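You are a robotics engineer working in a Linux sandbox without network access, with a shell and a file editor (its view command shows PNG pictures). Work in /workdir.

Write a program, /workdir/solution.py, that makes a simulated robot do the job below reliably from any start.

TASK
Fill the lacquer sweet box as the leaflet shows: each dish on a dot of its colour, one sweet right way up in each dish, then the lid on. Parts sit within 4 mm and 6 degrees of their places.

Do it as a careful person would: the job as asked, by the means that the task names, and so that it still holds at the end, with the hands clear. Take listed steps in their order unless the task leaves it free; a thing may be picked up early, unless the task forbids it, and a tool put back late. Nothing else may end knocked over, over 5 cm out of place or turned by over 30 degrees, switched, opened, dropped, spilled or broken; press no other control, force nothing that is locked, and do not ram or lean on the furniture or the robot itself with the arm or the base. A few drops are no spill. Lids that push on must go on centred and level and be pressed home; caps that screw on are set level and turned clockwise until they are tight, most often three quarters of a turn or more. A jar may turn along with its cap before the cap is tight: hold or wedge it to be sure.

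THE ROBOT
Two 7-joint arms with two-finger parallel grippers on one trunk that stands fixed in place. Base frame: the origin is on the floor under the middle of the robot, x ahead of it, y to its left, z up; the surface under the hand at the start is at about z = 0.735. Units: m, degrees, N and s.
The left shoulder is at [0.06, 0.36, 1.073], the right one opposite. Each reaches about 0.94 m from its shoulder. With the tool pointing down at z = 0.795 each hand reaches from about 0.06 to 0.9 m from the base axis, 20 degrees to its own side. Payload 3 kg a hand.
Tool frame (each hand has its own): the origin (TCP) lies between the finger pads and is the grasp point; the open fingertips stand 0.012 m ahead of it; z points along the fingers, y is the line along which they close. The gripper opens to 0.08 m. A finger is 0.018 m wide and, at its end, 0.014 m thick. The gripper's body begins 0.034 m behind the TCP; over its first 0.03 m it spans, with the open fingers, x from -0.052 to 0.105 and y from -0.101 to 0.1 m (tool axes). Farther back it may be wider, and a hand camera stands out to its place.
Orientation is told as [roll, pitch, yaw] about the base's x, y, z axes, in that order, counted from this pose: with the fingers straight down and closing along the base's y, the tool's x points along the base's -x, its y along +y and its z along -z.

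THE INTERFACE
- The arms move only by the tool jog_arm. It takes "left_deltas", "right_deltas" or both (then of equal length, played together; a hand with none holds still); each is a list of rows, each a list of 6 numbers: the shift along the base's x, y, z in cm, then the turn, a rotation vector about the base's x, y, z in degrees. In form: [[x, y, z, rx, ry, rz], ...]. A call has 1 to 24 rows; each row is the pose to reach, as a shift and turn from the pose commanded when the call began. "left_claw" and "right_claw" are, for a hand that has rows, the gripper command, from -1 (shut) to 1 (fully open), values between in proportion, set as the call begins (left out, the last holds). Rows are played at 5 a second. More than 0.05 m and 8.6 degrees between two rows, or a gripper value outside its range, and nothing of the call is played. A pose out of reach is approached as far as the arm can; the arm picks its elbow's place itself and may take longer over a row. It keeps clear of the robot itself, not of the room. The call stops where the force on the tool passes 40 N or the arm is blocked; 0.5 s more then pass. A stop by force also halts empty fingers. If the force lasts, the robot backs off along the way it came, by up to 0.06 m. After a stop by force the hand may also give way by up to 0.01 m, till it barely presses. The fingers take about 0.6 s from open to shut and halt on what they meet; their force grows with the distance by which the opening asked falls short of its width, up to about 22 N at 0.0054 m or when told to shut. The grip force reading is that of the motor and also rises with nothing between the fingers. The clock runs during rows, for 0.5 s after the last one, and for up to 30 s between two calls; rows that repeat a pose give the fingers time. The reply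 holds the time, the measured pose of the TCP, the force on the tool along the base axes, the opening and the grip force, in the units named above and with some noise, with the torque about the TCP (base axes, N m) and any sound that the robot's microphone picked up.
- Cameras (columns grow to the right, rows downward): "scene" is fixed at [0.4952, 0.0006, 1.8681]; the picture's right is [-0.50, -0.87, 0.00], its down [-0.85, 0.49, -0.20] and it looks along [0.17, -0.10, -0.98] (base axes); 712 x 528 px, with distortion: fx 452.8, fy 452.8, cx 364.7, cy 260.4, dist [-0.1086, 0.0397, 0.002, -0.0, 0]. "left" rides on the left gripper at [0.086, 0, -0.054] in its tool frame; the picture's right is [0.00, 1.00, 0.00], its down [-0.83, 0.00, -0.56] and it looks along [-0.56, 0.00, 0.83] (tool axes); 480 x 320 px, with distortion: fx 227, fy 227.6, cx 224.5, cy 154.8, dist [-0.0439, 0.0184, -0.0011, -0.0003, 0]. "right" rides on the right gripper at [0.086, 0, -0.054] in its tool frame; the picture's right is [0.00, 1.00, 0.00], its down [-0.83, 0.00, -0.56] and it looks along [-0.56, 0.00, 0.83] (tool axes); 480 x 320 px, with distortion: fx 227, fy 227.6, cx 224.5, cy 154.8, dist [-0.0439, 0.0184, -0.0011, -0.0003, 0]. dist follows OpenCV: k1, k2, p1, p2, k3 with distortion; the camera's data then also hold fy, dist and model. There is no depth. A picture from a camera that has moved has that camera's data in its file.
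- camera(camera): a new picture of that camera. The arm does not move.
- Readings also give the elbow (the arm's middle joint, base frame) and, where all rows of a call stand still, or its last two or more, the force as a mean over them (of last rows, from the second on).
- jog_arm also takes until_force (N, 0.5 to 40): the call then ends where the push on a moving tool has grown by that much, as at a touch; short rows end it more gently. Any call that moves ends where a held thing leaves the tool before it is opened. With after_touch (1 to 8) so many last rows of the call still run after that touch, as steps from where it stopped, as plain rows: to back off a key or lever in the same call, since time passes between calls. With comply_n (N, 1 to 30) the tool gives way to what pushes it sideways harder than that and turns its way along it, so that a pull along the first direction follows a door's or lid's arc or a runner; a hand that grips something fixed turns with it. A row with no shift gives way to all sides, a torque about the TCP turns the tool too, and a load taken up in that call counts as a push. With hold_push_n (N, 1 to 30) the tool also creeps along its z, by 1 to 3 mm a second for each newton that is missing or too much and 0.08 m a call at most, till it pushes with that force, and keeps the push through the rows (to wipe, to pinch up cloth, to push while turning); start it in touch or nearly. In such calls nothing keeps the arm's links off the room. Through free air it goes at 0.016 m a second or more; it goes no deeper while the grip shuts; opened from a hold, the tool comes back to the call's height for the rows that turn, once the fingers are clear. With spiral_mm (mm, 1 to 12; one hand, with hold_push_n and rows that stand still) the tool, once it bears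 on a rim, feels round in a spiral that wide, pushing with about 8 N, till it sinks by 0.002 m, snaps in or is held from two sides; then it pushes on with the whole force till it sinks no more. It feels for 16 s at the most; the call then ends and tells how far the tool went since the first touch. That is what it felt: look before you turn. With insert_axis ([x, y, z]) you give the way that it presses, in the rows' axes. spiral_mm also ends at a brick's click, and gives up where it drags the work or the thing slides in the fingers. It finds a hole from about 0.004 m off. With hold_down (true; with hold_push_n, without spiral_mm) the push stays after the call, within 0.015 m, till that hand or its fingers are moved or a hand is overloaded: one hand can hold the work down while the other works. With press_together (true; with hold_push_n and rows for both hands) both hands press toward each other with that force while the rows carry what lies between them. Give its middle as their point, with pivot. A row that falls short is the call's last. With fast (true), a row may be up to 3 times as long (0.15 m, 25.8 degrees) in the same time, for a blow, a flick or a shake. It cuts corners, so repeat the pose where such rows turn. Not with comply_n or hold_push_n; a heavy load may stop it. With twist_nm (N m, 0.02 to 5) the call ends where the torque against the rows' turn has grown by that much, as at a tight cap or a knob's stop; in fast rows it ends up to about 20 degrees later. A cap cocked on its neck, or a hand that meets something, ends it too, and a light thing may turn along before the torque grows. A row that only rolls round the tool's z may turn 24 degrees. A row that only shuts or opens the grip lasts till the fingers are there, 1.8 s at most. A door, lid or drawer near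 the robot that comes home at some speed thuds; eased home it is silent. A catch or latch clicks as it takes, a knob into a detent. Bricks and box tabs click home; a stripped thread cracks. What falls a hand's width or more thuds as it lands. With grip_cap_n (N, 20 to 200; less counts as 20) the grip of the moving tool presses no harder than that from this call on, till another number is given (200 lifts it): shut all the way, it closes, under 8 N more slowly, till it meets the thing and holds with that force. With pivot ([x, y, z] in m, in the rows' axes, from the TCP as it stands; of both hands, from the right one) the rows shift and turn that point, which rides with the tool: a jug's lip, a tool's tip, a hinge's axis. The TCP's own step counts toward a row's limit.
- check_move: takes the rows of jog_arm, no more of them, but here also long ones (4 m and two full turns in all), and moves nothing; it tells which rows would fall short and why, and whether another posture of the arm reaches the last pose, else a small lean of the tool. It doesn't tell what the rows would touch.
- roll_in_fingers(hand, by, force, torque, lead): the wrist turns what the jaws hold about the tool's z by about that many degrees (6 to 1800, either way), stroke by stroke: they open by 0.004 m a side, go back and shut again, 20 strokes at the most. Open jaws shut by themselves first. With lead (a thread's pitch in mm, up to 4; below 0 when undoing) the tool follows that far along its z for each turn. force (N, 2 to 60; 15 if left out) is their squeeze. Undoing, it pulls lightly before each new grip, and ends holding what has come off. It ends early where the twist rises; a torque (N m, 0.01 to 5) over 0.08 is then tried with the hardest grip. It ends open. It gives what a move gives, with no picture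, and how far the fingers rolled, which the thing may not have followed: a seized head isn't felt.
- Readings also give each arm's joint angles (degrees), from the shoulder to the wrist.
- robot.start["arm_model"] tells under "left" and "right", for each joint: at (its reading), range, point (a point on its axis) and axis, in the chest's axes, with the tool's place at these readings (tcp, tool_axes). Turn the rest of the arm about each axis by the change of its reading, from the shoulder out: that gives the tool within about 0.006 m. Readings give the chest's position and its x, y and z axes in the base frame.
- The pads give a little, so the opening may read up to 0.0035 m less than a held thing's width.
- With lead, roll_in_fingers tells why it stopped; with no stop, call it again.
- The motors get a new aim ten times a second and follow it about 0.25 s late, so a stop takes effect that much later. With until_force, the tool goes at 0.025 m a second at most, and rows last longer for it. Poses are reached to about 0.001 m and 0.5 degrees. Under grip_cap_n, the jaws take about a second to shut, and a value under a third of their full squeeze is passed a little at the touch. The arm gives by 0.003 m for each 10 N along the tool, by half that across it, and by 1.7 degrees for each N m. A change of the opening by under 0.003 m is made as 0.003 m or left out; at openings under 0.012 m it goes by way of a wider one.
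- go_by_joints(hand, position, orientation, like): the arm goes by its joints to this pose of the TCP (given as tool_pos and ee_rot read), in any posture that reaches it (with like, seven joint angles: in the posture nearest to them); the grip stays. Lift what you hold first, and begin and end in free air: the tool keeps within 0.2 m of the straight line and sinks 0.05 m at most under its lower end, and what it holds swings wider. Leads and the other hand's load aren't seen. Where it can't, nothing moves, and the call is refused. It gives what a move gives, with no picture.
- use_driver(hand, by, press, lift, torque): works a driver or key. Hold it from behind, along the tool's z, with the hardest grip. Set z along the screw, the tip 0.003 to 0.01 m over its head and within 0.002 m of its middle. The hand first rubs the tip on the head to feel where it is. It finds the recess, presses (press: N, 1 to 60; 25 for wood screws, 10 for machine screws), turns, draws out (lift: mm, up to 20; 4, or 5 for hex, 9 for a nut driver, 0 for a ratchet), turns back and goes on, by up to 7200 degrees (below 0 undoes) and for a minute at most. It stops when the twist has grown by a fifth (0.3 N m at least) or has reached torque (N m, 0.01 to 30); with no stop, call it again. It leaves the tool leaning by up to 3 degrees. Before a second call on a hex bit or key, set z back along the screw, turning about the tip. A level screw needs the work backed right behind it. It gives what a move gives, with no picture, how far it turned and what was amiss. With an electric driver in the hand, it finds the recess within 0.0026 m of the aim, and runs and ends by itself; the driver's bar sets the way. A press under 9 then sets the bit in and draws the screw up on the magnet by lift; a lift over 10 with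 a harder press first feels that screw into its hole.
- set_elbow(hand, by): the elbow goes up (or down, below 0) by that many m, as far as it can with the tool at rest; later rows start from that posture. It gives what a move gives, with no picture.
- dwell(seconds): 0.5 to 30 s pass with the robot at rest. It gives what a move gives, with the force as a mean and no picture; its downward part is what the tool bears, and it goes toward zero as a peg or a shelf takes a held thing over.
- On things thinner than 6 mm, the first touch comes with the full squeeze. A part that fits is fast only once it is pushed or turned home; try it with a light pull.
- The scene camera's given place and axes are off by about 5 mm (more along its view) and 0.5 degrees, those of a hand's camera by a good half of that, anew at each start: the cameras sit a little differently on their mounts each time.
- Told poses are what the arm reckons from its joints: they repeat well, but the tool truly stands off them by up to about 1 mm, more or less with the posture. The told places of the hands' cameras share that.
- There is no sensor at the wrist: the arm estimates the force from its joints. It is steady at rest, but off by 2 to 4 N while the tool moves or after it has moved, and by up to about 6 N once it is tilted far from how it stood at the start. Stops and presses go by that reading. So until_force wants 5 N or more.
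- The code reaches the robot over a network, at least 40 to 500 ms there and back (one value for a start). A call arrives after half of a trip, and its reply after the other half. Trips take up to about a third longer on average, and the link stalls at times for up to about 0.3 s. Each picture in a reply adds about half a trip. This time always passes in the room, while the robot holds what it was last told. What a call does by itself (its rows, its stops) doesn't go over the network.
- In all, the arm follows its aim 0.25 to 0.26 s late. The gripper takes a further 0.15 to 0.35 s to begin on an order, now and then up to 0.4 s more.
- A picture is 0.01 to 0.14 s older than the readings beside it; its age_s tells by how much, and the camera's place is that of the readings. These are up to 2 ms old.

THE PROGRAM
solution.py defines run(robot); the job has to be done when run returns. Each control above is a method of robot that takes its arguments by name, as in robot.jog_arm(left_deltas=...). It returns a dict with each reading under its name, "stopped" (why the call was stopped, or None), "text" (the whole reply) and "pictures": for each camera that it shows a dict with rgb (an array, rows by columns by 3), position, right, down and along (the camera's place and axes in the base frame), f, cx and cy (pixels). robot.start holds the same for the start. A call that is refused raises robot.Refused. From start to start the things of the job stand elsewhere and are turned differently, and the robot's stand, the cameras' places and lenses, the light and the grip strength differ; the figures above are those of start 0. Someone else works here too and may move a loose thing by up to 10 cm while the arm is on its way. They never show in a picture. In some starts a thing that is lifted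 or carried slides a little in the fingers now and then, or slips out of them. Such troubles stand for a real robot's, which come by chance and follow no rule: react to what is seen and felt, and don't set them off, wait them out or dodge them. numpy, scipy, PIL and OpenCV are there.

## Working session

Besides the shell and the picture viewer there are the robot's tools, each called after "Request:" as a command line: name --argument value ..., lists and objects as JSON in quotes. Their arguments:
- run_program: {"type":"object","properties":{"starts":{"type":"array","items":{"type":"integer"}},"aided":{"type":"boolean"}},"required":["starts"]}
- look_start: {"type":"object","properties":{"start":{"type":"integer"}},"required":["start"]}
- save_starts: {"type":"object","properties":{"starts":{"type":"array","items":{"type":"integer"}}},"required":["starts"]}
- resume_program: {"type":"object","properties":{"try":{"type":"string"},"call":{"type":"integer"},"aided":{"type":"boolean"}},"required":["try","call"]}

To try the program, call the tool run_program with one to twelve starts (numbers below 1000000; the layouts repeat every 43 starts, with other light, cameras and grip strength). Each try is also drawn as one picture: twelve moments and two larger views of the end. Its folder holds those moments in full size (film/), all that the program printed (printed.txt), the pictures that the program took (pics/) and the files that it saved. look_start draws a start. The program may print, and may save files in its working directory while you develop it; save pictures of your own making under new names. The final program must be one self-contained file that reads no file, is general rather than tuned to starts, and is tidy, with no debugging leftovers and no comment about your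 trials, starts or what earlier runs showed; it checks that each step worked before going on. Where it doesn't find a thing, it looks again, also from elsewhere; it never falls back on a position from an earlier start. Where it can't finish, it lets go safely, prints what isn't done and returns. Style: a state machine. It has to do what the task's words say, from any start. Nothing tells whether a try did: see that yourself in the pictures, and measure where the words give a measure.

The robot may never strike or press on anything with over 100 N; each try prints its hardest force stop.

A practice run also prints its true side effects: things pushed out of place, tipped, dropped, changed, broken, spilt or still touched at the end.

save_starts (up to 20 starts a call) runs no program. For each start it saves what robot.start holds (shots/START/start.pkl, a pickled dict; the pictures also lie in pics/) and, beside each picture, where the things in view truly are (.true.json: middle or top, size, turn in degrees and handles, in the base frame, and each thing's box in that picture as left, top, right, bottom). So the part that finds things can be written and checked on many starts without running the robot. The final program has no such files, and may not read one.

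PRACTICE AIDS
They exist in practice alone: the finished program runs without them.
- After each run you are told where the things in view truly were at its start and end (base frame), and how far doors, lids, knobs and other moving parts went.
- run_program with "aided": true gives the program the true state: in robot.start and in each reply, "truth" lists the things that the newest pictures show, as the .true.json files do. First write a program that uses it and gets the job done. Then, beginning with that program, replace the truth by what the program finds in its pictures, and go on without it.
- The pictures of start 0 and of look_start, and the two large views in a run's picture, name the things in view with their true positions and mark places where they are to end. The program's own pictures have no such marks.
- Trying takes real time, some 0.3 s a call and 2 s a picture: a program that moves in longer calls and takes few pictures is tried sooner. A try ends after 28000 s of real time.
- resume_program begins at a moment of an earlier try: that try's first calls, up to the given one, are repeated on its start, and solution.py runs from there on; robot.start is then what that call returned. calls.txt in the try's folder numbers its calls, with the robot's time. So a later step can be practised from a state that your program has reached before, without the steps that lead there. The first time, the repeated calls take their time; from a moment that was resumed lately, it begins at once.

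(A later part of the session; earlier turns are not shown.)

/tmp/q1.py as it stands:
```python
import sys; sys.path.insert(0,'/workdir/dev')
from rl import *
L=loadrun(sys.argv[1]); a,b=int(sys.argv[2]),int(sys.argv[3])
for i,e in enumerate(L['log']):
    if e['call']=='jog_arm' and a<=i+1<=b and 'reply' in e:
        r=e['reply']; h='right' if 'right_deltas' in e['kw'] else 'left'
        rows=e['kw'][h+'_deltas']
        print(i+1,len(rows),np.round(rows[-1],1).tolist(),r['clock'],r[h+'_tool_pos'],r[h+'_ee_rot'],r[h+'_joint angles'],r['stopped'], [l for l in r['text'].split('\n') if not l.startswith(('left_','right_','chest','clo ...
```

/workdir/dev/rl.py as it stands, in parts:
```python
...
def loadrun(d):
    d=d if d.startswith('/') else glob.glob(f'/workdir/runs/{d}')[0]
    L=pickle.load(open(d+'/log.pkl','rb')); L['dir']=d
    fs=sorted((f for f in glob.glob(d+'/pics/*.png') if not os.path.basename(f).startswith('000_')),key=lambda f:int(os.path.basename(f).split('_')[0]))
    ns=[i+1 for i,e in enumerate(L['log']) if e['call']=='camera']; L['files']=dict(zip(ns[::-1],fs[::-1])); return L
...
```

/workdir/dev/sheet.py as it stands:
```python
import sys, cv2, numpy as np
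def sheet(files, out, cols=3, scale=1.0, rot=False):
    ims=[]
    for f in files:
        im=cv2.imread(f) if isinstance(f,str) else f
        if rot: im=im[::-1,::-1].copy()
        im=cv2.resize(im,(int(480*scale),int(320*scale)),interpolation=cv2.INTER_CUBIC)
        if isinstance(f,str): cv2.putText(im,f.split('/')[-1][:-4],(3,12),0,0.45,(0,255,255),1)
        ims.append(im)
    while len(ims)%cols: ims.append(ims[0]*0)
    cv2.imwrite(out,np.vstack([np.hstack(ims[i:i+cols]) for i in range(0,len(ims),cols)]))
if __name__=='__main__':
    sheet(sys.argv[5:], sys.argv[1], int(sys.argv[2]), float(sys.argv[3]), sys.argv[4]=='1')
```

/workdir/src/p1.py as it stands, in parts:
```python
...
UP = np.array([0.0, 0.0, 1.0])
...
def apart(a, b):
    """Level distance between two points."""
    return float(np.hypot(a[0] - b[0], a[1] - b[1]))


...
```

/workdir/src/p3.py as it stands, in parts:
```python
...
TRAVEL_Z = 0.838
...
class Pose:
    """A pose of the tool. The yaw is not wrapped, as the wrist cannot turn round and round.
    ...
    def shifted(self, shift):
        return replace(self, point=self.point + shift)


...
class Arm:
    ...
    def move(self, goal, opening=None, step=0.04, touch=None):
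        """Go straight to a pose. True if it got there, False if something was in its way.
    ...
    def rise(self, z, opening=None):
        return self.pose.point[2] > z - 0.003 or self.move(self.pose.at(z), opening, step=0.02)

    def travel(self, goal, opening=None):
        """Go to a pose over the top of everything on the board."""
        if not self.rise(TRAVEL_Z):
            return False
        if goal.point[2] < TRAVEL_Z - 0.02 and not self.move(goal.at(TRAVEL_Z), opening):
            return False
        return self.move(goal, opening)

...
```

```bash
cd /workdir; sed -i 's/\[l for l in r.*$/(r["text"].split("tool'"'"'s z of:")[-1].split("\\n")[0]))/' /tmp/q1.py; python /tmp/q1.py 022_start3 200 275 | cut -c1-200 | head -70
```

```text
200 8 [0.0, -0.1, -1.8, -0.1, 0.3, 0.4] 429.9 [0.7322, 0.046, 0.7737] [-0.5, -8.2, -70.3] [12.6, 56.4, 14.6, 80.1, -8.7, 39.8, -43.6] None  [180.0, -190.0]
201 4 [0.0, 0.0, 0.0, 0.0, 0.0, 0.0] 432.2 [0.7322, 0.046, 0.7739] [-0.7, -8.3, -70.3] [12.5, 56.4, 14.7, 80.0, -8.6, 40.0, -43.7] None  [180.0, -190.0]
202 5 [0.0, 0.0, 6.4, 0.0, 0.0, 0.0] 434.0 [0.7314, 0.0459, 0.8355] [-0.3, -8.0, -70.3] [11.9, 49.5, 15.5, 82.7, -8.1, 44.1, -43.2] None  [180.0, -180.0]
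203 16 [-33.2, 44.4, 14.8, 5.2, 6.8, 70.2] 438.1 [0.4004, 0.4894, 0.9836] [0.5, -0.1, 0.0] [-16.2, -25.4, -4.8, 158.7, -3.4, 46.4, -18.2] None  [230.0, -180.0]
204 20 [19.9, 32.9, -7.7, -11.6, 3.4, 147.7] 442.8 [0.5989, -0.1609, 0.906] [-0.1, 8.8, 148.3] [140.9, -33.7, -117.0, 122.2, -52.7, 48.0, -91.4] None  [220.0, -120.0]
205 12 [11.0, 18.0, -4.3, 0.8, -5.6, 81.3] 445.9 [0.709, 0.0192, 0.8629] [0.0, 14.1, -130.7] [163.8, -71.1, -113.8, 83.4, -69.9, 56.1, -168.9] None  [280.0, -40.0]
207 3 [0.2, -0.2, -5.0, -0.1, 0.1, 0.3] 447.6 [0.7115, 0.0165, 0.8137] [0.0, 14.0, -130.2] [163.7, -78.8, -112.4, 81.1, -77.5, 56.4, -168.6] None  [280.0, -40.0]
209 2 [0.0, 0.0, -1.1, 0.0, 0.0, -0.0] 449.4 [0.7114, 0.0167, 0.8033] [-0.1, 14.0, -130.2] [163.6, -80.6, -111.9, 80.6, -79.3, 56.5, -168.4] None  [280.0, -40.0]
210 8 [0.0, 0.0, -2.5, -0.1, -0.1, -0.1] 451.7 [0.7118, 0.0175, 0.7774] [-0.1, 14.0, -130.2] [163.7, -85.4, -110.3, 78.8, -84.1, 57.3, -168.2] None  [280.0, -40.0]
211 4 [0.0, 0.0, 0.0, 0.0, 0.0, 0.0] 458.1 [0.7119, 0.0174, 0.7773] [-0.1, 14.0, -130.2] [163.7, -85.4, -110.3, 78.8, -84.1, 57.3, -168.2] None  [280.0, -40.0]
212 5 [0.0, 0.0, 6.1, 0.0, 0.0, 0.0] 459.8 [0.712, 0.0172, 0.8374] [0.0, 14.0, -130.2] [161.8, -80.8, -106.7, 81.7, -81.0, 61.3, -168.1] None  [280.0, -40.0]
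213 12 [11.8, -9.2, -0.0, -0.0, -0.0, -80.0] 462.1 [0.78, -0.0367, 0.8373] [0.1, 13.9, -176.5] [163.7, -97.1, -87.6, 69.6, -108.2, 80.9, -129.4] None  [240.0, -80.0]
215 6 [5.1, -3.8, -0.6, 0.0, -0.0, -33.8] 463.5 [0.7806, -0.0384, 0.8373] [0.1, 14.0, -177.4] [163.7, -97.0, -87.7, 69.5, -108.3, 80.9, -128.6] None  [240.0, -80.0]
216 14 [5.0, -3.6, -3.8, 0.0, 0.1, -32.9] 464.5 [0.7824, -0.0397, 0.8369] [0.1, 13.9, -177.9] [163.9, -97.0, -87.7, 69.0, -108.3, 80.9, -128.4] None  [240.0, -80.0]
217 20 [2.5, -1.8, -2.3, 0.0, -0.0, -17.1] 466.0 [0.7845, -0.0429, 0.8347] [0.1, 14.0, -179.4] [163.9, -96.2, -89.0, 68.6, -107.3, 80.2, -127.0] None  [240.0, -80.0]
218 20 [2.6, -1.8, -2.4, 0.0, 0.1, -17.2] 467.6 [0.7874, -0.0476, 0.8316] [-0.2, 14.2, 177.5] [163.8, -98.0, -87.0, 68.3, -110.1, 81.4, -124.7] None  [240.0, -80.0]
219 20 [2.6, -1.6, -2.4, -0.1, 0.2, -16.9] 469.2 [0.7896, -0.0517, 0.8297] [-0.1, 14.3, 176.0] [163.7, -96.4, -89.4, 67.9, -108.0, 80.1, -123.2] None  [240.0, -80.0]
220 20 [2.7, -1.5, -2.5, -0.1, 0.3, -17.6] 470.6 [0.7912, -0.0538, 0.8277] [-0.2, 14.4, 174.5] [163.8, -95.7, -90.5, 67.5, -107.2, 79.4, -121.7] None  [240.0, -80.0]
221 20 [2.7, -1.4, -2.4, -0.1, 0.4, -17.2] 471.9 [0.792, -0.0556, 0.8262] [-0.2, 14.4, 173.6] [163.8, -98.7, -86.6, 67.5, -111.5, 82.0, -121.6] None  [240.0, -80.0]
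222 20 [2.8, -1.3, -2.4, -0.1, 0.4, -17.1] 473.8 [0.794, -0.059, 0.8238] [-0.6, 14.5, 171.0] [163.8, -98.5, -87.2, 67.2, -111.3, 81.5, -119.3] None  [230.0, -90.0]
223 20 [2.8, -1.2, -2.4, -0.4, 0.6, -16.5] 475.1 [0.7948, -0.061, 0.8234] [-0.6, 14.4, 170.4] [163.8, -96.8, -89.4, 66.8, -108.8, 80.3, -118.6] stopped in row 3 (right hand): the force on the tool cha
224 2 [0.0, 0.0, 1.5, 0.0, 0.0, 0.0] 476.2 [0.7948, -0.0611, 0.8369] [-0.6, 14.6, 169.9] [163.5, -93.4, -92.1, 67.4, -105.0, 79.3, -117.4] None  [230.0, -90.0]
225 4 [3.6, -1.3, -0.1, -0.4, 0.9, -20.4] 477.2 [0.7953, -0.0616, 0.8371] [-0.6, 14.6, 169.0] [163.6, -95.9, -88.7, 67.3, -108.7, 81.5, -117.1] None  [230.0, -90.0]
227 4 [3.5, -1.3, -0.6, 0.0, -0.0, -19.4] 478.5 [0.7969, -0.0627, 0.8368] [-0.6, 14.7, 168.6] [163.8, -95.8, -88.8, 66.8, -108.6, 81.5, -116.9] None  [230.0, -90.0]
228 10 [3.3, -1.2, -3.7, 0.0, 0.1, -19.0] 479.5 [0.7969, -0.0627, 0.8368] [-0.6, 14.7, 168.6] [163.8, -95.8, -88.8, 66.8, -108.6, 81.5, -116.9] None  [230.0, -90.0]
229 20 [2.3, -0.8, -3.1, 0.0, 0.1, -13.1] 480.9 [0.7979, -0.0649, 0.8345] [-0.6, 14.7, 167.7] [163.8, -95.9, -89.0, 66.6, -108.7, 81.4, -116.2] None  [230.0, -90.0]
230 20 [2.4, -0.7, -3.1, 0.0, 0.1, -13.4] 482.2 [0.799, -0.066, 0.8324] [-0.9, 14.8, 166.3] [163.8, -96.0, -89.1, 66.4, -108.9, 81.2, -115.0] None  [230.0, -90.0]
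231 20 [2.4, -0.7, -3.1, -0.2, 0.2, -12.9] 483.7 [0.8001, -0.0685, 0.8309] [-0.9, 14.8, 165.8] [163.8, -96.1, -89.2, 66.1, -108.9, 81.1, -114.8] None  [230.0, -90.0]
232 20 [2.4, -0.5, -3.1, -0.2, 0.2, -13.0] 485.0 [0.8003, -0.0706, 0.8273] [-1.3, 15.0, 164.2] [163.4, -96.3, -89.5, 66.5, -109.2, 80.7, -113.1] None  [230.0, -90.0]
233 20 [2.5, -0.3, -2.9, -0.4, 0.5, -12.3] 486.4 [0.8014, -0.0722, 0.8252] [-1.3, 14.9, 163.3] [163.6, -98.6, -86.7, 66.2, -112.4, 82.4, -112.9] None  [230.0, -90.0]
234 20 [2.6, -0.2, -3.0, -0.5, 0.5, -12.6] 487.9 [0.8022, -0.0737, 0.8237] [-1.3, 15.0, 162.3] [163.7, -98.7, -86.6, 65.9, -112.7, 82.5, -112.1] None  [230.0, -90.0]
235 20 [2.7, -0.1, -3.0, -0.4, 0.6, -12.3] 489.5 [0.8028, -0.0747, 0.8232] [-1.5, 14.7, 161.4] [163.8, -98.5, -86.8, 65.6, -112.1, 82.5, -111.5] stopped in row 4 (right hand): the force on the tool ch
236 2 [0.0, 0.0, 1.5, 0.0, 0.0, 0.0] 490.6 [0.8019, -0.0743, 0.8374] [-1.3, 15.2, 161.5] [163.4, -94.3, -90.7, 66.4, -107.4, 81.0, -110.4] None  [230.0, -90.0]
237 3 [2.8, -0.0, -0.1, -0.4, 0.8, -12.1] 491.6 [0.8036, -0.0738, 0.8372] [-1.2, 15.1, 161.0] [163.9, -94.3, -90.7, 65.6, -107.4, 81.1, -110.2] None  [230.0, -90.0]
239 3 [2.7, -0.1, -0.6, -0.6, 1.5, -11.8] 492.9 [0.8036, -0.0739, 0.8373] [-1.3, 15.2, 161.0] [163.9, -94.3, -90.7, 65.7, -107.4, 81.0, -110.2] None  [230.0, -90.0]
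240 9 [2.7, -0.1, -3.8, -0.6, 1.6, -11.8] 493.9 [0.8036, -0.0739, 0.8373] [-1.3, 15.2, 161.0] [163.9, -94.3, -90.7, 65.7, -107.4, 81.0, -110.2] None  [230.0, -100.0]
241 20 [2.0, -0.1, -3.3, -0.5, 1.2, -8.7] 495.2 [0.8043, -0.0763, 0.8355] [-1.2, 15.1, 160.5] [163.8, -94.4, -90.8, 65.5, -107.4, 81.0, -109.9] None  [220.0, -100.0]
242 20 [2.0, 0.1, -3.3, -0.5, 1.1, -8.7] 496.7 [0.8052, -0.0777, 0.8332] [-1.5, 15.2, 159.6] [163.7, -95.6, -89.4, 65.5, -109.2, 81.6, -109.3] None  [220.0, -100.0]
243 20 [2.1, 0.2, -3.3, -0.7, 1.4, -8.4] 498.3 [0.8056, -0.0787, 0.8302] [-1.6, 15.1, 158.9] [163.7, -96.2, -89.0, 65.3, -109.8, 81.8, -108.8] None  [220.0, -100.0]
244 20 [2.2, 0.4, -3.3, -0.8, 1.4, -8.5] 499.4 [0.8056, -0.0792, 0.8288] [-1.6, 15.0, 158.4] [163.9, -96.3, -89.1, 65.1, -109.8, 81.8, -108.4] None  [220.0, -100.0]
245 20 [2.2, 0.4, -3.2, -0.8, 1.4, -8.1] 500.6 [0.8058, -0.0794, 0.8289] [-1.6, 15.1, 158.4] [163.9, -96.3, -89.1, 65.1, -109.8, 81.8, -108.4] None  [220.0, -100.0]
246 20 [2.2, 0.4, -3.2, -0.8, 1.4, -8.1] 501.9 [0.806, -0.0809, 0.8264] [-1.6, 15.1, 157.8] [163.8, -96.8, -88.7, 65.1, -110.5, 82.0, -108.0] None  [220.0, -100.0]
247 20 [2.3, 0.6, -3.1, -0.8, 1.5, -7.9] 503.3 [0.8064, -0.081, 0.8241] [-1.6, 15.1, 157.4] [164.0, -97.7, -87.6, 64.8, -111.8, 82.6, -107.8] None  [220.0, -100.0]
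248 20 [2.3, 0.6, -3.0, -0.9, 1.6, -7.9] 504.6 [0.807, -0.0835, 0.8235] [-2.1, 15.2, 156.7] [163.4, -97.9, -87.7, 65.3, -112.0, 82.2, -107.2] None  [220.0, -100.0]
249 20 [2.3, 0.8, -3.0, -1.2, 1.9, -7.3] 505.7 [0.8067, -0.0822, 0.8214] [-1.9, 15.1, 156.4] [163.8, -97.9, -87.8, 64.9, -112.0, 82.2, -106.9] None  [220.0, -100.0]
250 21 [2.4, 0.8, -2.9, -1.1, 1.8, -7.3] 506.9 [0.8068, -0.0823, 0.8216] [-1.9, 15.1, 156.4] [163.8, -97.9, -87.8, 64.9, -112.0, 82.2, -106.9] None  [220.0, -100.0]
251 20 [1.4, 0.4, -2.1, -0.7, 1.0, -4.2] 508.4 [0.8068, -0.0838, 0.8184] [-1.9, 15.1, 155.9] [163.6, -98.0, -88.0, 64.9, -112.0, 82.1, -106.5] None  [220.0, -100.0]
252 20 [1.5, 0.6, -2.1, -0.7, 1.1, -4.1] 510.0 [0.8069, -0.0842, 0.8168] [-1.9, 15.1, 155.4] [163.8, -98.1, -88.1, 64.7, -112.1, 82.0, -106.0] None  [220.0, -100.0]
253 20 [1.5, 0.6, -2.0, -0.7, 1.1, -4.0] 511.5 [0.8069, -0.0848, 0.8143] [-1.9, 15.3, 154.9] [163.8, -98.5, -87.9, 64.7, -112.8, 82.2, -105.5] None  [220.0, -100.0]
254 20 [1.5, 0.7, -1.9, -0.7, 1.3, -3.8] 512.8 [0.807, -0.0862, 0.8127] [-1.8, 15.3, 154.4] [163.8, -98.6, -88.0, 64.6, -112.9, 82.2, -105.1] None  [220.0, -100.0]
255 20 [1.6, 0.8, -1.9, -0.6, 1.3, -3.5] 514.2 [0.8078, -0.0869, 0.8129] [-1.7, 15.3, 154.5] [163.9, -97.2, -89.9, 64.2, -110.8, 81.2, -104.9] None  [220.0, -100.0]
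256 20 [1.5, 0.8, -1.9, -0.6, 1.3, -3.6] 515.5 [0.8079, -0.0881, 0.8128] [-1.8, 15.0, 153.9] [163.9, -98.6, -87.9, 64.1, -112.6, 82.4, -105.0] None  [220.0, -100.0]
257 20 [1.5, 0.9, -1.9, -0.7, 1.1, -3.2] 516.9 [0.8083, -0.0888, 0.8128] [-2.0, 15.0, 153.3] [163.8, -98.3, -88.3, 64.1, -112.2, 82.1, -104.4] None  [220.0, -100.0]
258 20 [1.5, 0.9, -1.9, -0.8, 1.2, -2.8] 518.2 [0.8084, -0.0887, 0.8127] [-1.8, 15.0, 153.4] [164.0, -98.2, -88.4, 63.9, -112.2, 82.2, -104.5] None  [220.0, -100.0]
259 20 [1.5, 0.9, -1.9, -0.7, 1.1, -2.9] 519.6 [0.8087, -0.0887, 0.8125] [-1.8, 14.8, 153.4] [164.1, -98.2, -88.3, 63.6, -112.0, 82.2, -104.6] None  [220.0, -100.0]
260 20 [1.5, 0.9, -1.9, -0.8, 1.0, -2.9] 521.0 [0.8091, -0.0891, 0.8123] [-1.8, 15.1, 152.8] [164.2, -98.2, -88.4, 63.5, -112.2, 82.3, -104.0] None  [220.0, -100.0]
261 20 [1.5, 1.0, -1.9, -0.7, 1.2, -2.5] 522.1 [0.8097, -0.0895, 0.8123] [-1.8, 15.0, 152.7] [164.3, -98.2, -88.4, 63.2, -112.1, 82.2, -104.1] None  [220.0, -100.0]
262 20 [1.4, 1.0, -1.9, -0.7, 1.1, -2.4] 523.7 [0.8097, -0.0897, 0.8124] [-2.0, 15.3, 152.6] [164.1, -98.2, -88.6, 63.7, -112.4, 82.0, -103.8] None  [220.0, -100.0]
263 3 [0.0, 0.0, 2.6, 0.0, 0.0, 0.0] 525.0 [0.8104, -0.0909, 0.8317] [-2.3, 15.7, 152.6] [163.4, -92.1, -94.4, 64.8, -104.8, 79.2, -102.6] None  [220.0, -100.0]
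264 2 [2.0, 1.6, 0.5, -1.1, 2.6, -3.6] 525.9 [0.8109, -0.0899, 0.8312] [-2.2, 15.6, 152.1] [163.8, -92.1, -94.4, 64.3, -104.9, 79.4, -102.2] None  [220.0, -100.0]
266 2 [1.9, 1.5, 0.1, 0.0, 0.0, -3.4] 527.3 [0.811, -0.09, 0.8314] [-2.3, 15.6, 152.1] [163.8, -92.1, -94.4, 64.3, -104.9, 79.4, -102.2] None  [220.0, -100.0]
267 8 [1.9, 1.5, -3.2, -0.1, 0.0, -3.4] 528.3 [0.811, -0.0898, 0.8307] [-2.3, 15.6, 152.1] [163.7, -96.0, -89.1, 64.5, -110.4, 82.4, -103.1] None  [220.0, -100.0]
268 20 [1.7, 1.3, -3.3, -0.1, 0.0, -3.0] 529.7 [0.8123, -0.0906, 0.8283] [-2.3, 15.6, 152.1] [163.8, -97.1, -87.9, 64.2, -112.0, 82.9, -103.4] None  [220.0, -100.0]
269 20 [1.6, 1.4, -3.2, -0.1, 0.0, -3.1] 531.0 [0.8121, -0.0905, 0.8266] [-2.8, 15.7, 151.5] [163.5, -98.5, -86.3, 64.7, -113.9, 83.4, -103.0] None  [220.0, -100.0]
270 20 [1.7, 1.4, -3.2, -0.4, 0.4, -2.8] 532.4 [0.8123, -0.09, 0.8232] [-2.8, 15.7, 151.5] [163.7, -98.7, -86.4, 64.3, -114.1, 83.1, -103.1] None  [220.0, -100.0]
271 21 [1.8, 1.5, -3.0, -0.5, 0.4, -3.0] 533.8 [0.8125, -0.0902, 0.8198] [-2.8, 15.7, 151.0] [163.9, -98.3, -87.4, 64.0, -113.4, 82.5, -102.4] None  [220.0, -100.0]
272 20 [1.1, 0.9, -2.1, -0.3, 0.2, -1.5] 535.6 [0.8119, -0.0899, 0.8172] [-3.3, 15.8, 150.8] [163.5, -98.9, -87.2, 64.5, -113.9, 82.0, -102.2] None  [220.0, -100.0]
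273 20 [1.2, 0.9, -2.1, -0.5, 0.5, -1.6] 537.2 [0.8129, -0.0912, 0.8141] [-3.3, 15.7, 150.4] [163.6, -96.8, -90.5, 63.9, -110.6, 80.1, -101.4] None  [220.0, -100.0]
274 20 [1.2, 1.1, -2.0, -0.6, 0.4, -1.4] 538.5 [0.8133, -0.0917, 0.8132] [-3.2, 15.7, 150.4] [163.8, -96.8, -90.6, 63.7, -110.6, 80.1, -101.5] None  [220.0, -100.0]
275 20 [1.2, 1.1, -2.0, -0.5, 0.4, -1.4] 540.1 [0.8138, -0.092, 0.8131] [-2.9, 16.1, 150.0] [164.0, -98.4, -88.3, 63.5, -113.5, 81.6, -101.5] None  [220.0, -100.0]
```

```bash
cd /workdir; cat > /tmp/q2.py <<'E'
import sys; sys.path.insert(0,'/workdir/dev')
from rl import *
for d in sorted(glob.glob('/workdir/runs/022_*')):
    L=loadrun(d); J=np.array([e['reply']['right_joint angles'] for e in L['log'] if 'reply' in e and 'right_joint angles' in e['reply']])
    print(os.path.basename(d),J.min(0),J.max(0))
L=loadrun('022_start3'); print(L['start']['arm_model']['right'])
E
python /tmp/q2.py
```

```text
022_start10 [ -12.5  -27.5  -24.2   39.1  -26.1   38.8 -132. ] [ 40.5  70.   27.7 158.6   7.5  96.8  84. ]
022_start14 [ -19.7  -27.4  -24.5   21.2  -29.8   31.  -138.6] [ 37.9  71.9  30.8 158.4  12.  102.   76.7]
022_start2 [ -45.   -25.8  -17.3   71.8  -43.2    8.8 -137.5] [ 26.   62.6  44.9 158.8  18.2  76.8 102.3]
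022_start25 [ -41.2  -26.5  -19.3   50.6  -42.2   10.2 -133.1] [ 33.5  72.6  42.2 158.9  11.4  81.2 101.1]
022_start27 [ -11.4  -27.5  -25.8   39.5  -26.1   36.4 -132.6] [ 40.8  70.1  28.2 158.3   7.4  97.4  84. ]
022_start3 [ -10.6  -98.9 -117.    39.8 -114.6   31.4 -194.7] [164.4  71.5  28.5 158.6  29.2 117.7  84.4]
022_start33 [ -10.1  -36.7  -49.6   42.6  -34.1    9.4 -127.9] [ 63.9  66.9  34.  158.8  45.8  94.5  96.4]
022_start35 [  -8.3  -33.2  -46.6   41.6  -28.8    7.5 -124.9] [ 74.   67.2  31.7 158.5  36.6  95.1  96.7]
022_start4 [ -19.3  -37.5  -50.2   39.   -34.8   24.8 -197.2] [ 48.8  80.7  30.  158.5  50.7  99.4  87. ]
022_start42 [ -11.1  -39.4  -57.5   40.7  -37.7   14.1 -162.3] [ 71.   69.4  34.1 158.3  47.2  96.9  88.4]
022_start5 [ -18.2  -33.9  -44.9   38.7  -29.8   20.2 -138.1] [ 55.1  80.6  31.3 158.4  50.8  96.6  93.3]
022_start6 [ -16.3  -33.4  -45.5   37.6  -28.9   12.6 -167.4] [ 58.2  79.4  32.7 158.6  36.4  96.8  93.4]
{'at': [10.31, -7.78, 5.56, 131.17, 0.92, 56.6, 15.34], 'range': [[-164.0, 164.0], [-99.0, 99.0], [-164.0, 164.0], [6.0, 174.0], [-164.0, 164.0], [-33.0, 179.0], [-209.0, 119.0]], 'point': [[0.06, -0.36, 0.0], [0.06, -0.36, 0.0], [0.0179, -0.3677, 0.3131], [0.0965, -0.3452, 0.3242], [0.4491, -0.2473, 0.1815], [0.4491, -0.2473, 0.1815], [0.5339, -0.224, 0.0745]], 'axis': [[0.0, 0.0, 1.0], [-0.179, 0.9839, 0.0], [-0.1332, -0.0242, 0.9908], [-0.2726, 0.962, -0.0131], [0.8049, 0.2206, -0.5509], [-0.2641, 0.9645, 0.0004], [-0.0006, 0.0002, -1.0]], 'slides': [False, False, False, False, False, False, False], 'tcp': [0.5339, -0.224, -0.0255], 'tool_axes': [[-1.0, 0.0005, 0.0006], [0.0005, 1.0, 0.0002], [-0.0006, 0.0002, -1.0]]}
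```

```bash
cd /workdir; cat dev/pics.py; grep -n "camera\|== " runs/022_start10/out.txt | sed -n 1,30p | tr '\n' ' '; python dev/pics.py 3 1.3 022_start10:13,15,17,21,23,25
```

```text
from rl import *
from sheet import sheet
# usage: pics.py cols scale run:n,n,n ...
ims=[]
for a in sys.argv[3:]:
    d,ns=a.split(':'); L=loadrun(d)
    for n in ns.split(','):
        im=cv2.imread(L['files'][int(n)]); cv2.putText(im,f"{d.split('start')[1]}:{n}",(3,14),0,0.55,(0,255,255),1); ims.append(im)
sheet(ims,'/tmp/a.png',int(sys.argv[1]),float(sys.argv[2]))
1:== locate_box (call 0) 4:== calibrate (call 1) 6:3 camera right 9:5 camera right 11:7 camera right 13:9 camera right 15:11 camera right 17:== survey (call 11) 20:14 camera right 22:16 camera right 24:18 camera right 26:20 camera right 28:22 camera right 30:24 camera right 32:26 camera right 49:== choose (call 26) 51:== approach (call 26) 53:28 camera right 56:30 camera right 58:== grasp (call 30) 63:== seat_dish (call 34) 65:36 camera right 76:== inspect (call 44) 78:46 camera right 80:== choose (call 46) 82:== approach (call 46) 85:49 camera left 88:51 camera left 90:== grasp (call 51) 95:== set_down (call 55) Traceback (most recent call last):
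  File "/workdir/dev/pics.py", line 8, in <module>
    im=cv2.imread(L['files'][int(n)]); cv2.putText(im,f"{d.split('start')[1]}:{n}",(3,14),0,0.55,(0,255,255),1); ims.append(im)
                  ~~~~~~~~~~^^^^^^^^
KeyError: 13
```

View /tmp/a.png

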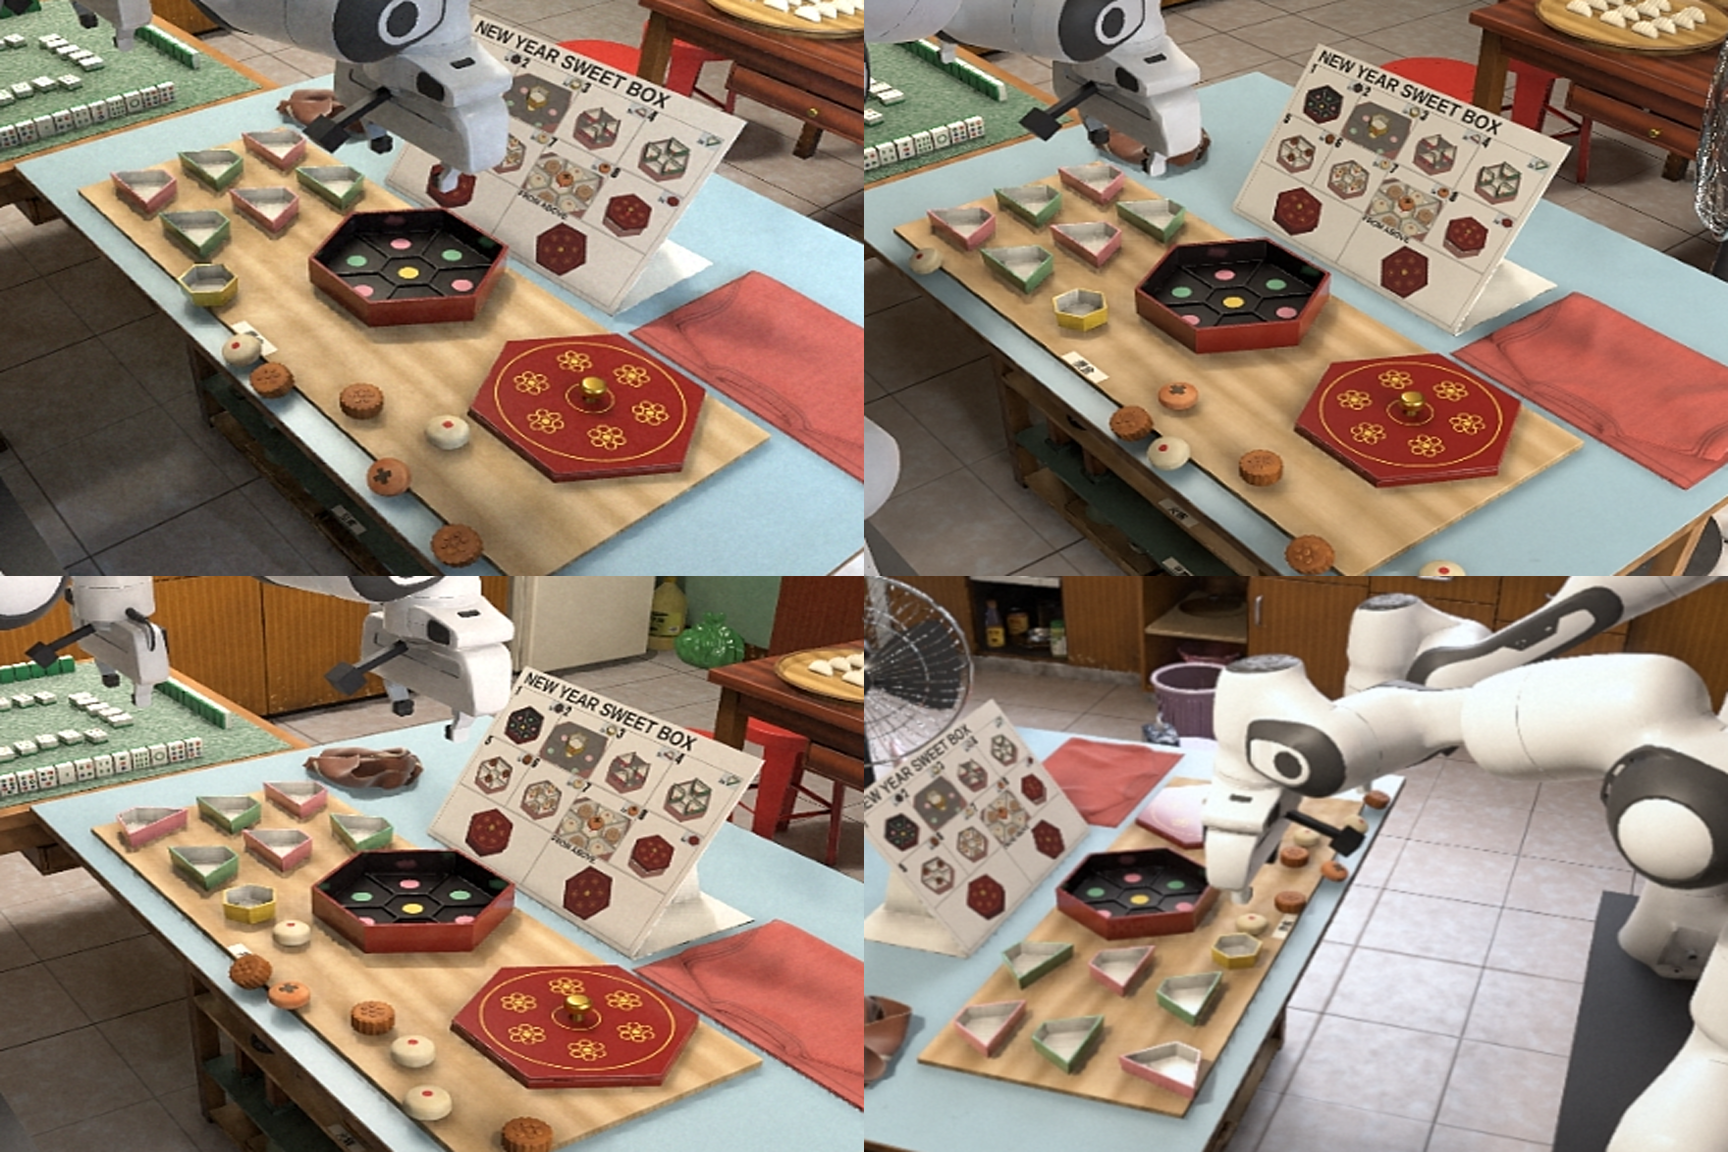

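```bash
cd /workdir; python dev/pics.py 2 1.5 022_start10:14,16,24,26
```

```text
(no output)
```

View /tmp/a.png

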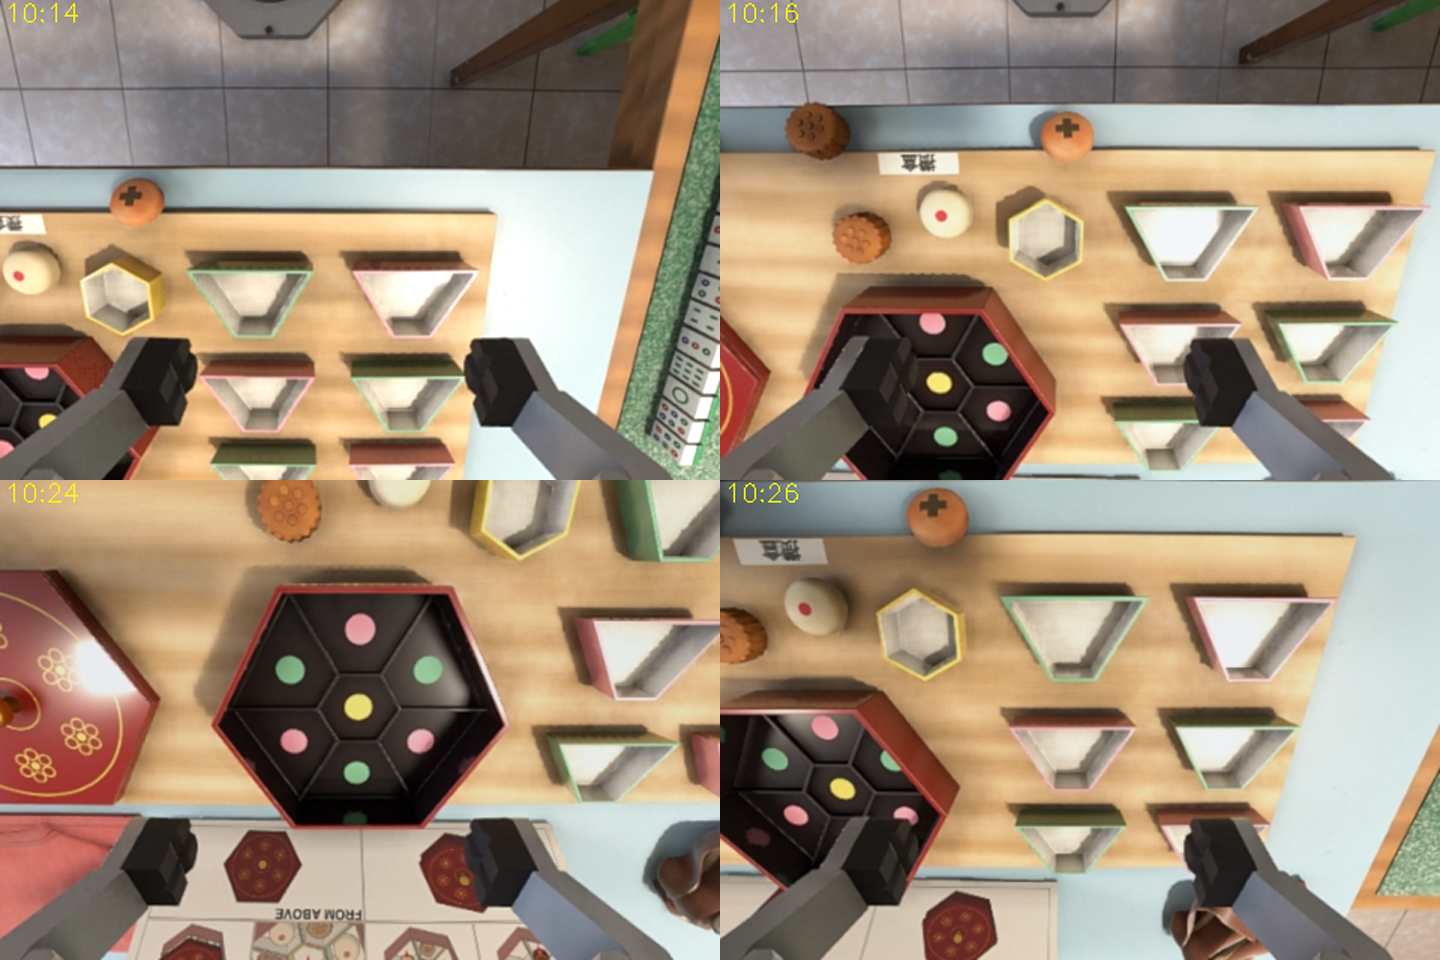

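```bash
cd /workdir; cat > solution.py <<'E'
def run(robot):
    def show(r): print(r['clock'], r['right_tool_pos'], r['right_ee_rot'], r['right_joint angles'], r['right_elbow'], r['stopped'], r['text'].split('\n')[-1][:200] if 0 else '')
    show(robot.start)
    r=robot.set_elbow(hand='right',by=0.2); show(r); print(r['text'])
    r=robot.set_elbow(hand='right',by=0.2); show(r)
    r=robot.jog_arm(right_deltas=[[3*k,3*k,0,0,0,0] for k in range(1,11)]); show(r)
    r=robot.set_elbow(hand='right',by=0.2); show(r)
    r=robot.set_elbow(hand='right',by=0.2); show(r)
E
head -c 600 runs/022_start3/calls.txt; grep -n "^ *19[0-9]\|^ *20[0-4]" runs/022_start3/calls.txt | cut -c1-150
```

```text
1 2.9 s jog_arm
2 5.7 s jog_arm
3 6.0 s camera
4 9.3 s jog_arm
5 9.6 s camera
6 12.5 s jog_arm
7 12.8 s camera
8 16.2 s jog_arm
9 16.4 s camera
10 19.6 s jog_arm
11 19.8 s camera
12 25.3 s jog_arm
13 26.8 s jog_arm
14 27.1 s camera
15 29.2 s jog_arm
16 29.4 s camera
17 31.9 s jog_arm
18 32.2 s camera
19 34.8 s jog_arm
20 35.1 s camera
21 37.1 s jog_arm
22 37.4 s camera
23 40.2 s jog_arm
24 40.5 s camera
25 43.1 s jog_arm
26 43.4 s camera
27 58.2 s jog_arm
28 58.4 s camera
29 59.9 s jog_arm
30 60.2 s camera
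31 61.7 s jog_arm
32 64.7 s jog_arm
33 64.9 s camera
34 67.1 s jog_arm
35 67.5 s camera
190:190 414.2 s jog_arm
191:191 414.5 s camera
192:192 415.9 s jog_arm
193:193 416.2 s camera
194:194 417.8 s jog_arm
195:195 420.2 s jog_arm
196:196 422.1 s jog_arm
197:197 423.9 s jog_arm
198:198 426.2 s jog_arm
199:199 427.6 s jog_arm
200:200 429.9 s jog_arm
201:201 432.2 s jog_arm
202:202 434.0 s jog_arm
203:203 438.1 s jog_arm
204:204 442.8 s jog_arm
```

Request:
resume_program --try "022_start3" --call 203 --aided true

```text
start 3: the program ran to its end; ended at 446 s after 5 calls; force stops 0; side effects: none; picture: runs/024_start3/film.png
truly, at the start (base frame, m): pink fan dish middle [0.856, 0.242, 0.761], turned -90.0 degrees; mooncake middle [0.631, -0.34, 0.759], turned -1.0 degrees; green fan dish middle [0.856, 0.1, 0.761], turned -90.0 degrees; white pastry middle [0.649, -0.205, 0.759], turned -51.0 degrees; pink fan dish middle [0.751, 0.1, 0.761], turned -90.0 degrees; mooncake middle [0.637, -0.484, 0.759], turned 176.0 degrees; green fan dish middle [0.751, 0.242, 0.761], turned -90.0 degrees; white pastry middle [0.622, -0.397, 0.759], turned -90.0 degrees; pink fan dish middle [0.646, 0.242, 0.761], turned -90.0 degrees; mooncake middle [0.574, -0.17, 0.759], turned -2.0 degrees; green fan dish middle [0.636, 0.102, 0.761], turned 86.0 degrees; white pastry middle [0.555, -0.6, 0.747], turned 128.0 degrees; yellow six-sided dish middle [0.58, -0.086, 0.761], turned 174.0 degrees; dried persimmon middle [0.553, -0.311, 0.751], turned -56.0 degrees; lacquer lid middle [0.792, -0.435, 0.768], turned -90.0 degrees; sweet box board middle [0.74, -0.13, 0.741], turned -90.0 degrees
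truly, at the end (base frame, m): pink fan dish middle [0.712, 0.017, 0.761], turned -130.0 degrees; mooncake middle [0.631, -0.34, 0.759], turned -1.0 degrees; green fan dish middle [0.856, 0.1, 0.761], turned -90.0 degrees; white pastry middle [0.649, -0.205, 0.759], turned -51.0 degrees; pink fan dish middle [0.734, -0.13, 0.767], turned -90.0 degrees; mooncake middle [0.637, -0.484, 0.759], turned 176.0 degrees; green fan dish middle [0.751, 0.242, 0.761], turned -90.0 degrees; white pastry middle [0.622, -0.397, 0.759], turned -90.0 degrees; pink fan dish middle [0.83, -0.186, 0.767], turned 30.0 degrees; mooncake middle [0.574, -0.17, 0.759], turned -2.0 degrees; green fan dish middle [0.636, 0.102, 0.761], turned 86.0 degrees; white pastry middle [0.555, -0.6, 0.747], turned 128.0 degrees; yellow six-sided dish middle [0.798, -0.13, 0.767], turned -151.0 degrees; dried persimmon middle [0.553, -0.311, 0.751], turned -56.0 degrees; lacquer lid middle [0.792, -0.435, 0.768], turned -90.0 degrees; lacquer sweet box middle [0.798, -0.13, 0.77], turned -90.0 degrees
438.1 [0.4002, -0.4901, 0.9833] [-0.1, 0.1, 0.1] [28.9, -38.2, -51.7, 156.4, -36.2, 55.5, 6.5] [-0.044, -0.492, 1.353] None 
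439.7 [0.4004, -0.4901, 0.984] [-0.1, 0.0, 0.1] [1.9, -27.2, -24.1, 158.1, -14.7, 48.0, -9.9] [-0.0159, -0.3959, 1.388] None 
clock: 439.7
left_tool_pos: [0.4, 0.4896, 0.9829]
left_ee_rot: [0.5, 0.0, 0.0]
left_ft_force: [0.2, 0.9, -0.4]
left_ft_torque: [-0.21, 0.05, -0.08]
left_opening: 0.0236
left_finger_force: 0.2
left_joint angles: [-16.2, -25.4, -4.7, 158.7, -3.5, 46.4, -18.1]
left_elbow: [-0.001, 0.3499, 1.394]
right_tool_pos: [0.4004, -0.4901, 0.984]
right_ee_rot: [-0.1, 0.0, 0.1]
right_ft_force: [0.6, 1.5, -0.8]
right_ft_torque: [-0.16, 0.06, 0.03]
right_opening: 0.0796
right_finger_force: 0.1
right_joint angles: [1.9, -27.2, -24.1, 158.1, -14.7, 48.0, -9.9]
right_elbow: [-0.0159, -0.3959, 1.388]
right hand out of reach, approached as far as the arm can: row 1
chest position: [-0.0001, 0.0003, 1.0732]
chest axes: [[1.0, 0.0, 0.0], [0.0, 1.0, -0.0003], [0.0, 0.0003, 1.0]]
440.7 [0.4003, -0.4904, 0.9841] [-0.1, 0.0, 0.0] [1.9, -27.3, -24.1, 158.1, -14.7, 48.0, -9.8] [-0.017, -0.3958, 1.388] None 
443.5 [0.6998, -0.1906, 0.9843] [-0.3, 0.2, 0.0] [20.9, 24.7, -6.9, 97.6, 3.2, 58.1, 13.0] [0.2561, -0.2961, 1.3259] None 
444.5 [0.7002, -0.1903, 0.9836] [-0.1, 0.0, 0.0] [20.9, 24.6, -6.9, 97.9, 3.2, 57.8, 12.9] [0.2561, -0.2961, 1.3259] None 
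445.6 [0.7002, -0.1903, 0.9836] [-0.1, 0.1, 0.0] [20.9, 24.6, -6.9, 97.9, 3.2, 57.8, 12.9] [0.2561, -0.2961, 1.3259] None
```

```bash
cd /workdir; cat dev/grips2.py; python dev/grips2.py '022_*' | cut -c1-220; cat dev/exp3.py
```

```text
from rl import *
import re
for p in sorted(sum((glob.glob('/workdir/runs/'+a) for a in sys.argv[1:]),[])):
    lines=open(p+'/out.txt').read().split('\n'); out=[]
    for i,l in enumerate(lines):
        m=re.match(r'   plan (\w+) (\w+) (\w+) ',l)
        if m: kind=m.group(3); relay='slot None' in l
        if l.startswith('== grasp') and kind in('mooncake','pastry','persimmon'):
            s=kind[:2]+('r' if relay else '')+':'
            for q in lines[i+3:i+9]:
                m=re.search(r'o=(\S+) g=(\S+)( STOP)?',q)
                if m: s+=f"{float(m.group(1))*1000:.1f}/{m.group(2)}{'!' if m.group(3) else ''} "
                elif 'check_hand' in q: s+='LOST' if 'None' in q else ''; break
            out.append(s)
    print(os.path.basename(p),' | '.join(out))
022_start10 
022_start14 
022_start2 mo:40.6/6.2 40.6/5.8  | mo:40.6/5.8 40.6/5.5  | mor:40.6/7.2 40.6/6.8  | mo:40.6/6.6 40.6/6.6  | pa:40.9/1.1 40.9/1.1  | pa:40.6/0.5! 40.9/1.7  | pa:38.1/2.7! 40.9/0.1 LOST | pa:40.3/1.1! 40.3/0.9  | pe:40.0/6
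022_start25 mo:40.3/8.2 40.3/8.6  | mo:40.6/8.7 40.6/8.0  | mo:40.6/6.3 40.6/7.8  | pa:34.6/10.5! 40.6/0.9  | pa:40.3/1.2! 40.3/0.7  | par:40.6/1.7! 40.6/0.8  | pa:34.6/10.9! 40.0/0.0 LOST | pa:40.3/1.4! 40.3/1.6  | pe:3
022_start27 
022_start3 
022_start33 mo:40.3/6.3 40.3/6.2  | mor:40.9/7.3 40.9/6.8  | mo:40.5/6.9 40.5/6.9  | mor:40.3/6.4 40.3/6.2  | mo:40.9/5.3 40.9/5.5  | pa:33.6/11.2! 40.1/0.0 LOST | pa:40.3/1.5! 40.3/1.3  | pa:40.1/1.2! 40.1/0.3  | par:40
022_start35 mo:40.5/7.2 40.5/7.6  | mor:40.5/8.3 40.5/8.3  | mo:40.5/8.5 40.5/8.6  | mor:40.8/7.4 40.8/7.7  | mo:40.5/6.6 40.5/6.4  | pa:40.3/2.0! 40.3/0.9  | par:40.3/1.3! 40.5/2.0  | pa:40.8/0.9 40.8/1.9  | par:39.5/2.
022_start4 mo:40.9/7.3 40.9/7.0  | mo:40.7/6.5 40.7/6.6  | mo:40.7/8.1 40.7/7.5  | pa:35.4/16.3! 40.0/0.0 LOST | pa:40.5/0.8! 40.5/1.4  | pa:40.3/0.9! 40.3/0.5  | par:40.3/1.2! 40.5/1.4  | pa:40.7/0.8 40.7/1.2  | pe:39.8
022_start42 mo:40.9/7.6 38.9/0.0! 38.9/0.0 LOST | mo:40.9/7.5 40.9/7.8  | mo:40.6/8.1 40.6/8.6  | mor:40.3/7.5 40.3/6.9  | mo:40.9/6.4 40.9/6.6  | pa:38.3/3.5! 41.3/0.0 LOST | pa:40.3/1.4! 40.3/1.2  | pa:40.3/1.1! 40.3/1
022_start5 mo:40.9/6.9 40.9/7.2  | mor:40.9/6.5 40.9/6.4  | mo:40.9/6.0 40.9/6.6  | mor:40.9/7.1 40.9/6.3  | mo:40.7/4.8 40.7/5.7  | pa:35.7/16.0! 40.3/0.1 LOST | pa:40.5/1.7! 40.5/1.3  | pa:40.3/1.2! 40.1/0.9  | pa:40.3
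022_start6 mo:40.5/6.8 40.5/7.1  | mor:40.8/8.0 40.8/6.7  | mo:40.8/7.4 40.8/7.0  | mor:40.5/5.6 40.5/5.0  | mo:40.8/7.7 40.8/7.4  | pa:35.7/10.0! 40.8/0.0 LOST | pa:35.0/8.4! 40.1/0.2 LOST | pa:40.5/1.7 40.5/1.3! 40.5/1
def run(robot):
    readings=dict(robot.start); arm=Arm(robot,'right',readings)
    def jog(o=None,n=4,row=(0,)*6,**k):
        if o is not None: k['right_claw']=o/0.04-1
        r=robot.jog_arm(right_deltas=[list(map(float,row))]*n,**k); readings.update(r); return r
    def s(r): return f"{1000*r['right_opening']:.1f}/{r['right_finger_force']:.1f}{'!' if r['stopped'] else ''}"
    P=[(0.543,-0.117),(0.522,-0.397),(0.485,-0.477)]
    jog(0.062)
    for p,(mode,t) in zip(P,TRIALS):
        pick=Pose(np.array([*p,0.768]),-20 if p[1]<-0.2 else 60); pick=replace(pick,yaw=90.0); arm.travel(pick.shifted(0.04*UP)); out=[]
        for k in range(3):
            if mode=='A':
                arm.move(pick,step=0.006); a=jog(t); b=robot.dwell(seconds=1.0); o=s(a)+'>'+s(b)
            else:
                arm.move(pick.shifted(0.022*UP)); jog(t,5)
                r=robot.jog_arm(right_deltas=[[0,0,-0.2*i,0,0,0] for i in range(1,12)]+[[0,0,-2.2,0,0,0]]); readings.update(r)
                b=robot.dwell(seconds=1.0); o=s(r)+f"(z{1000*(r['right_tool_pos'][2]-0.768):.1f},F{b['right_ft_force'][2]})>"+s(b)
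            r=robot.jog_arm(right_deltas=[[0,0,1,0,0,0],[0,0,2,0,0,0],[0,0,3,0,0,0],[0,0,3,0,0,0]]); readings.update(r); b=robot.dwell(seconds=2.0)
            o+=' up '+s(r)+'>'+s(b); arm.move(pick.shifted(0.001*UP),step=0.006); jog(0.062); out.append(o)
        print(mode,t,' | '.join(out)); arm.rise(TRAVEL_Z)
TRIALS=[('A',0.033),('W',0.040),('A',0.0315)]
```

```bash
cd /workdir; cat > dev/exp4.py <<'E'
def run(robot):
    readings=dict(robot.start); arm=Arm(robot,'right',readings)
    def jog(o=None,n=4,row=(0,)*6,**k):
        if o is not None: k['right_claw']=o/0.04-1
        r=robot.jog_arm(right_deltas=[list(map(float,row))]*n,**k); readings.update(r); return r
    def s(r): return f"{1000*r['right_opening']:.1f}/{r['right_finger_force']:.1f}{'!' if r['stopped'] else ''}"
    P=[(0.543,-0.117),(0.522,-0.397),(0.485,-0.477)]
    jog(0.062)
    k0=int(abs(robot.start['pictures']['right']['f'])*1000)%2
    def locate(p):
        T=robot.camera(camera='right')['truth']; T=T['things'] if isinstance(T,dict) else T
        c=[q['centre'] for q in T if q['name']=='white pastry']
        return min(c,key=lambda q:apart(q,p))
    for p,seq in zip(P,TRIALS[3*k0:3*k0+3]):
        pick=Pose(np.array([*p,0.768]),90.0); arm.travel(pick.shifted(0.06*UP)); out=[]
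        for k,yaw in enumerate((90,60,30,0,-30)):
            c=locate(p); p=c[:2]
            if c[2]<0.757: out.append('off'); break
            pick=Pose(np.array([*p,0.768]),float(yaw)); arm.move(pick.shifted(0.04*UP)); arm.move(pick,step=0.008); o=''
            for t in seq:
                if t<0: o+=s(jog(-t,grip_cap_n=20))+'>'
                else: o+=s(jog(t))+'>'
            r=robot.jog_arm(right_deltas=[[0,0,1,0,0,0],[0,0,2,0,0,0],[0,0,3,0,0,0],[0,0,3,0,0,0]]); readings.update(r)
            z=locate(p)[2]
            o+=s(r)+(' HELD' if z>0.775 else ' lost'); arm.move(pick.shifted(0.001*UP),step=0.008); jog(0.062,grip_cap_n=200); arm.move(pick.shifted(0.06*UP)); out.append(o)
        print(seq,' | '.join(out)); arm.rise(TRAVEL_Z)
TRIALS=[(0.042,),(0.047,0.044,0.041),(-0.0405,),(0.0428,),(0.045,0.0418),(0.0435,0.0405)]
E
cat src/p[1-4].py dev/exp4.py > solution.py
```

```text
(no output)
```

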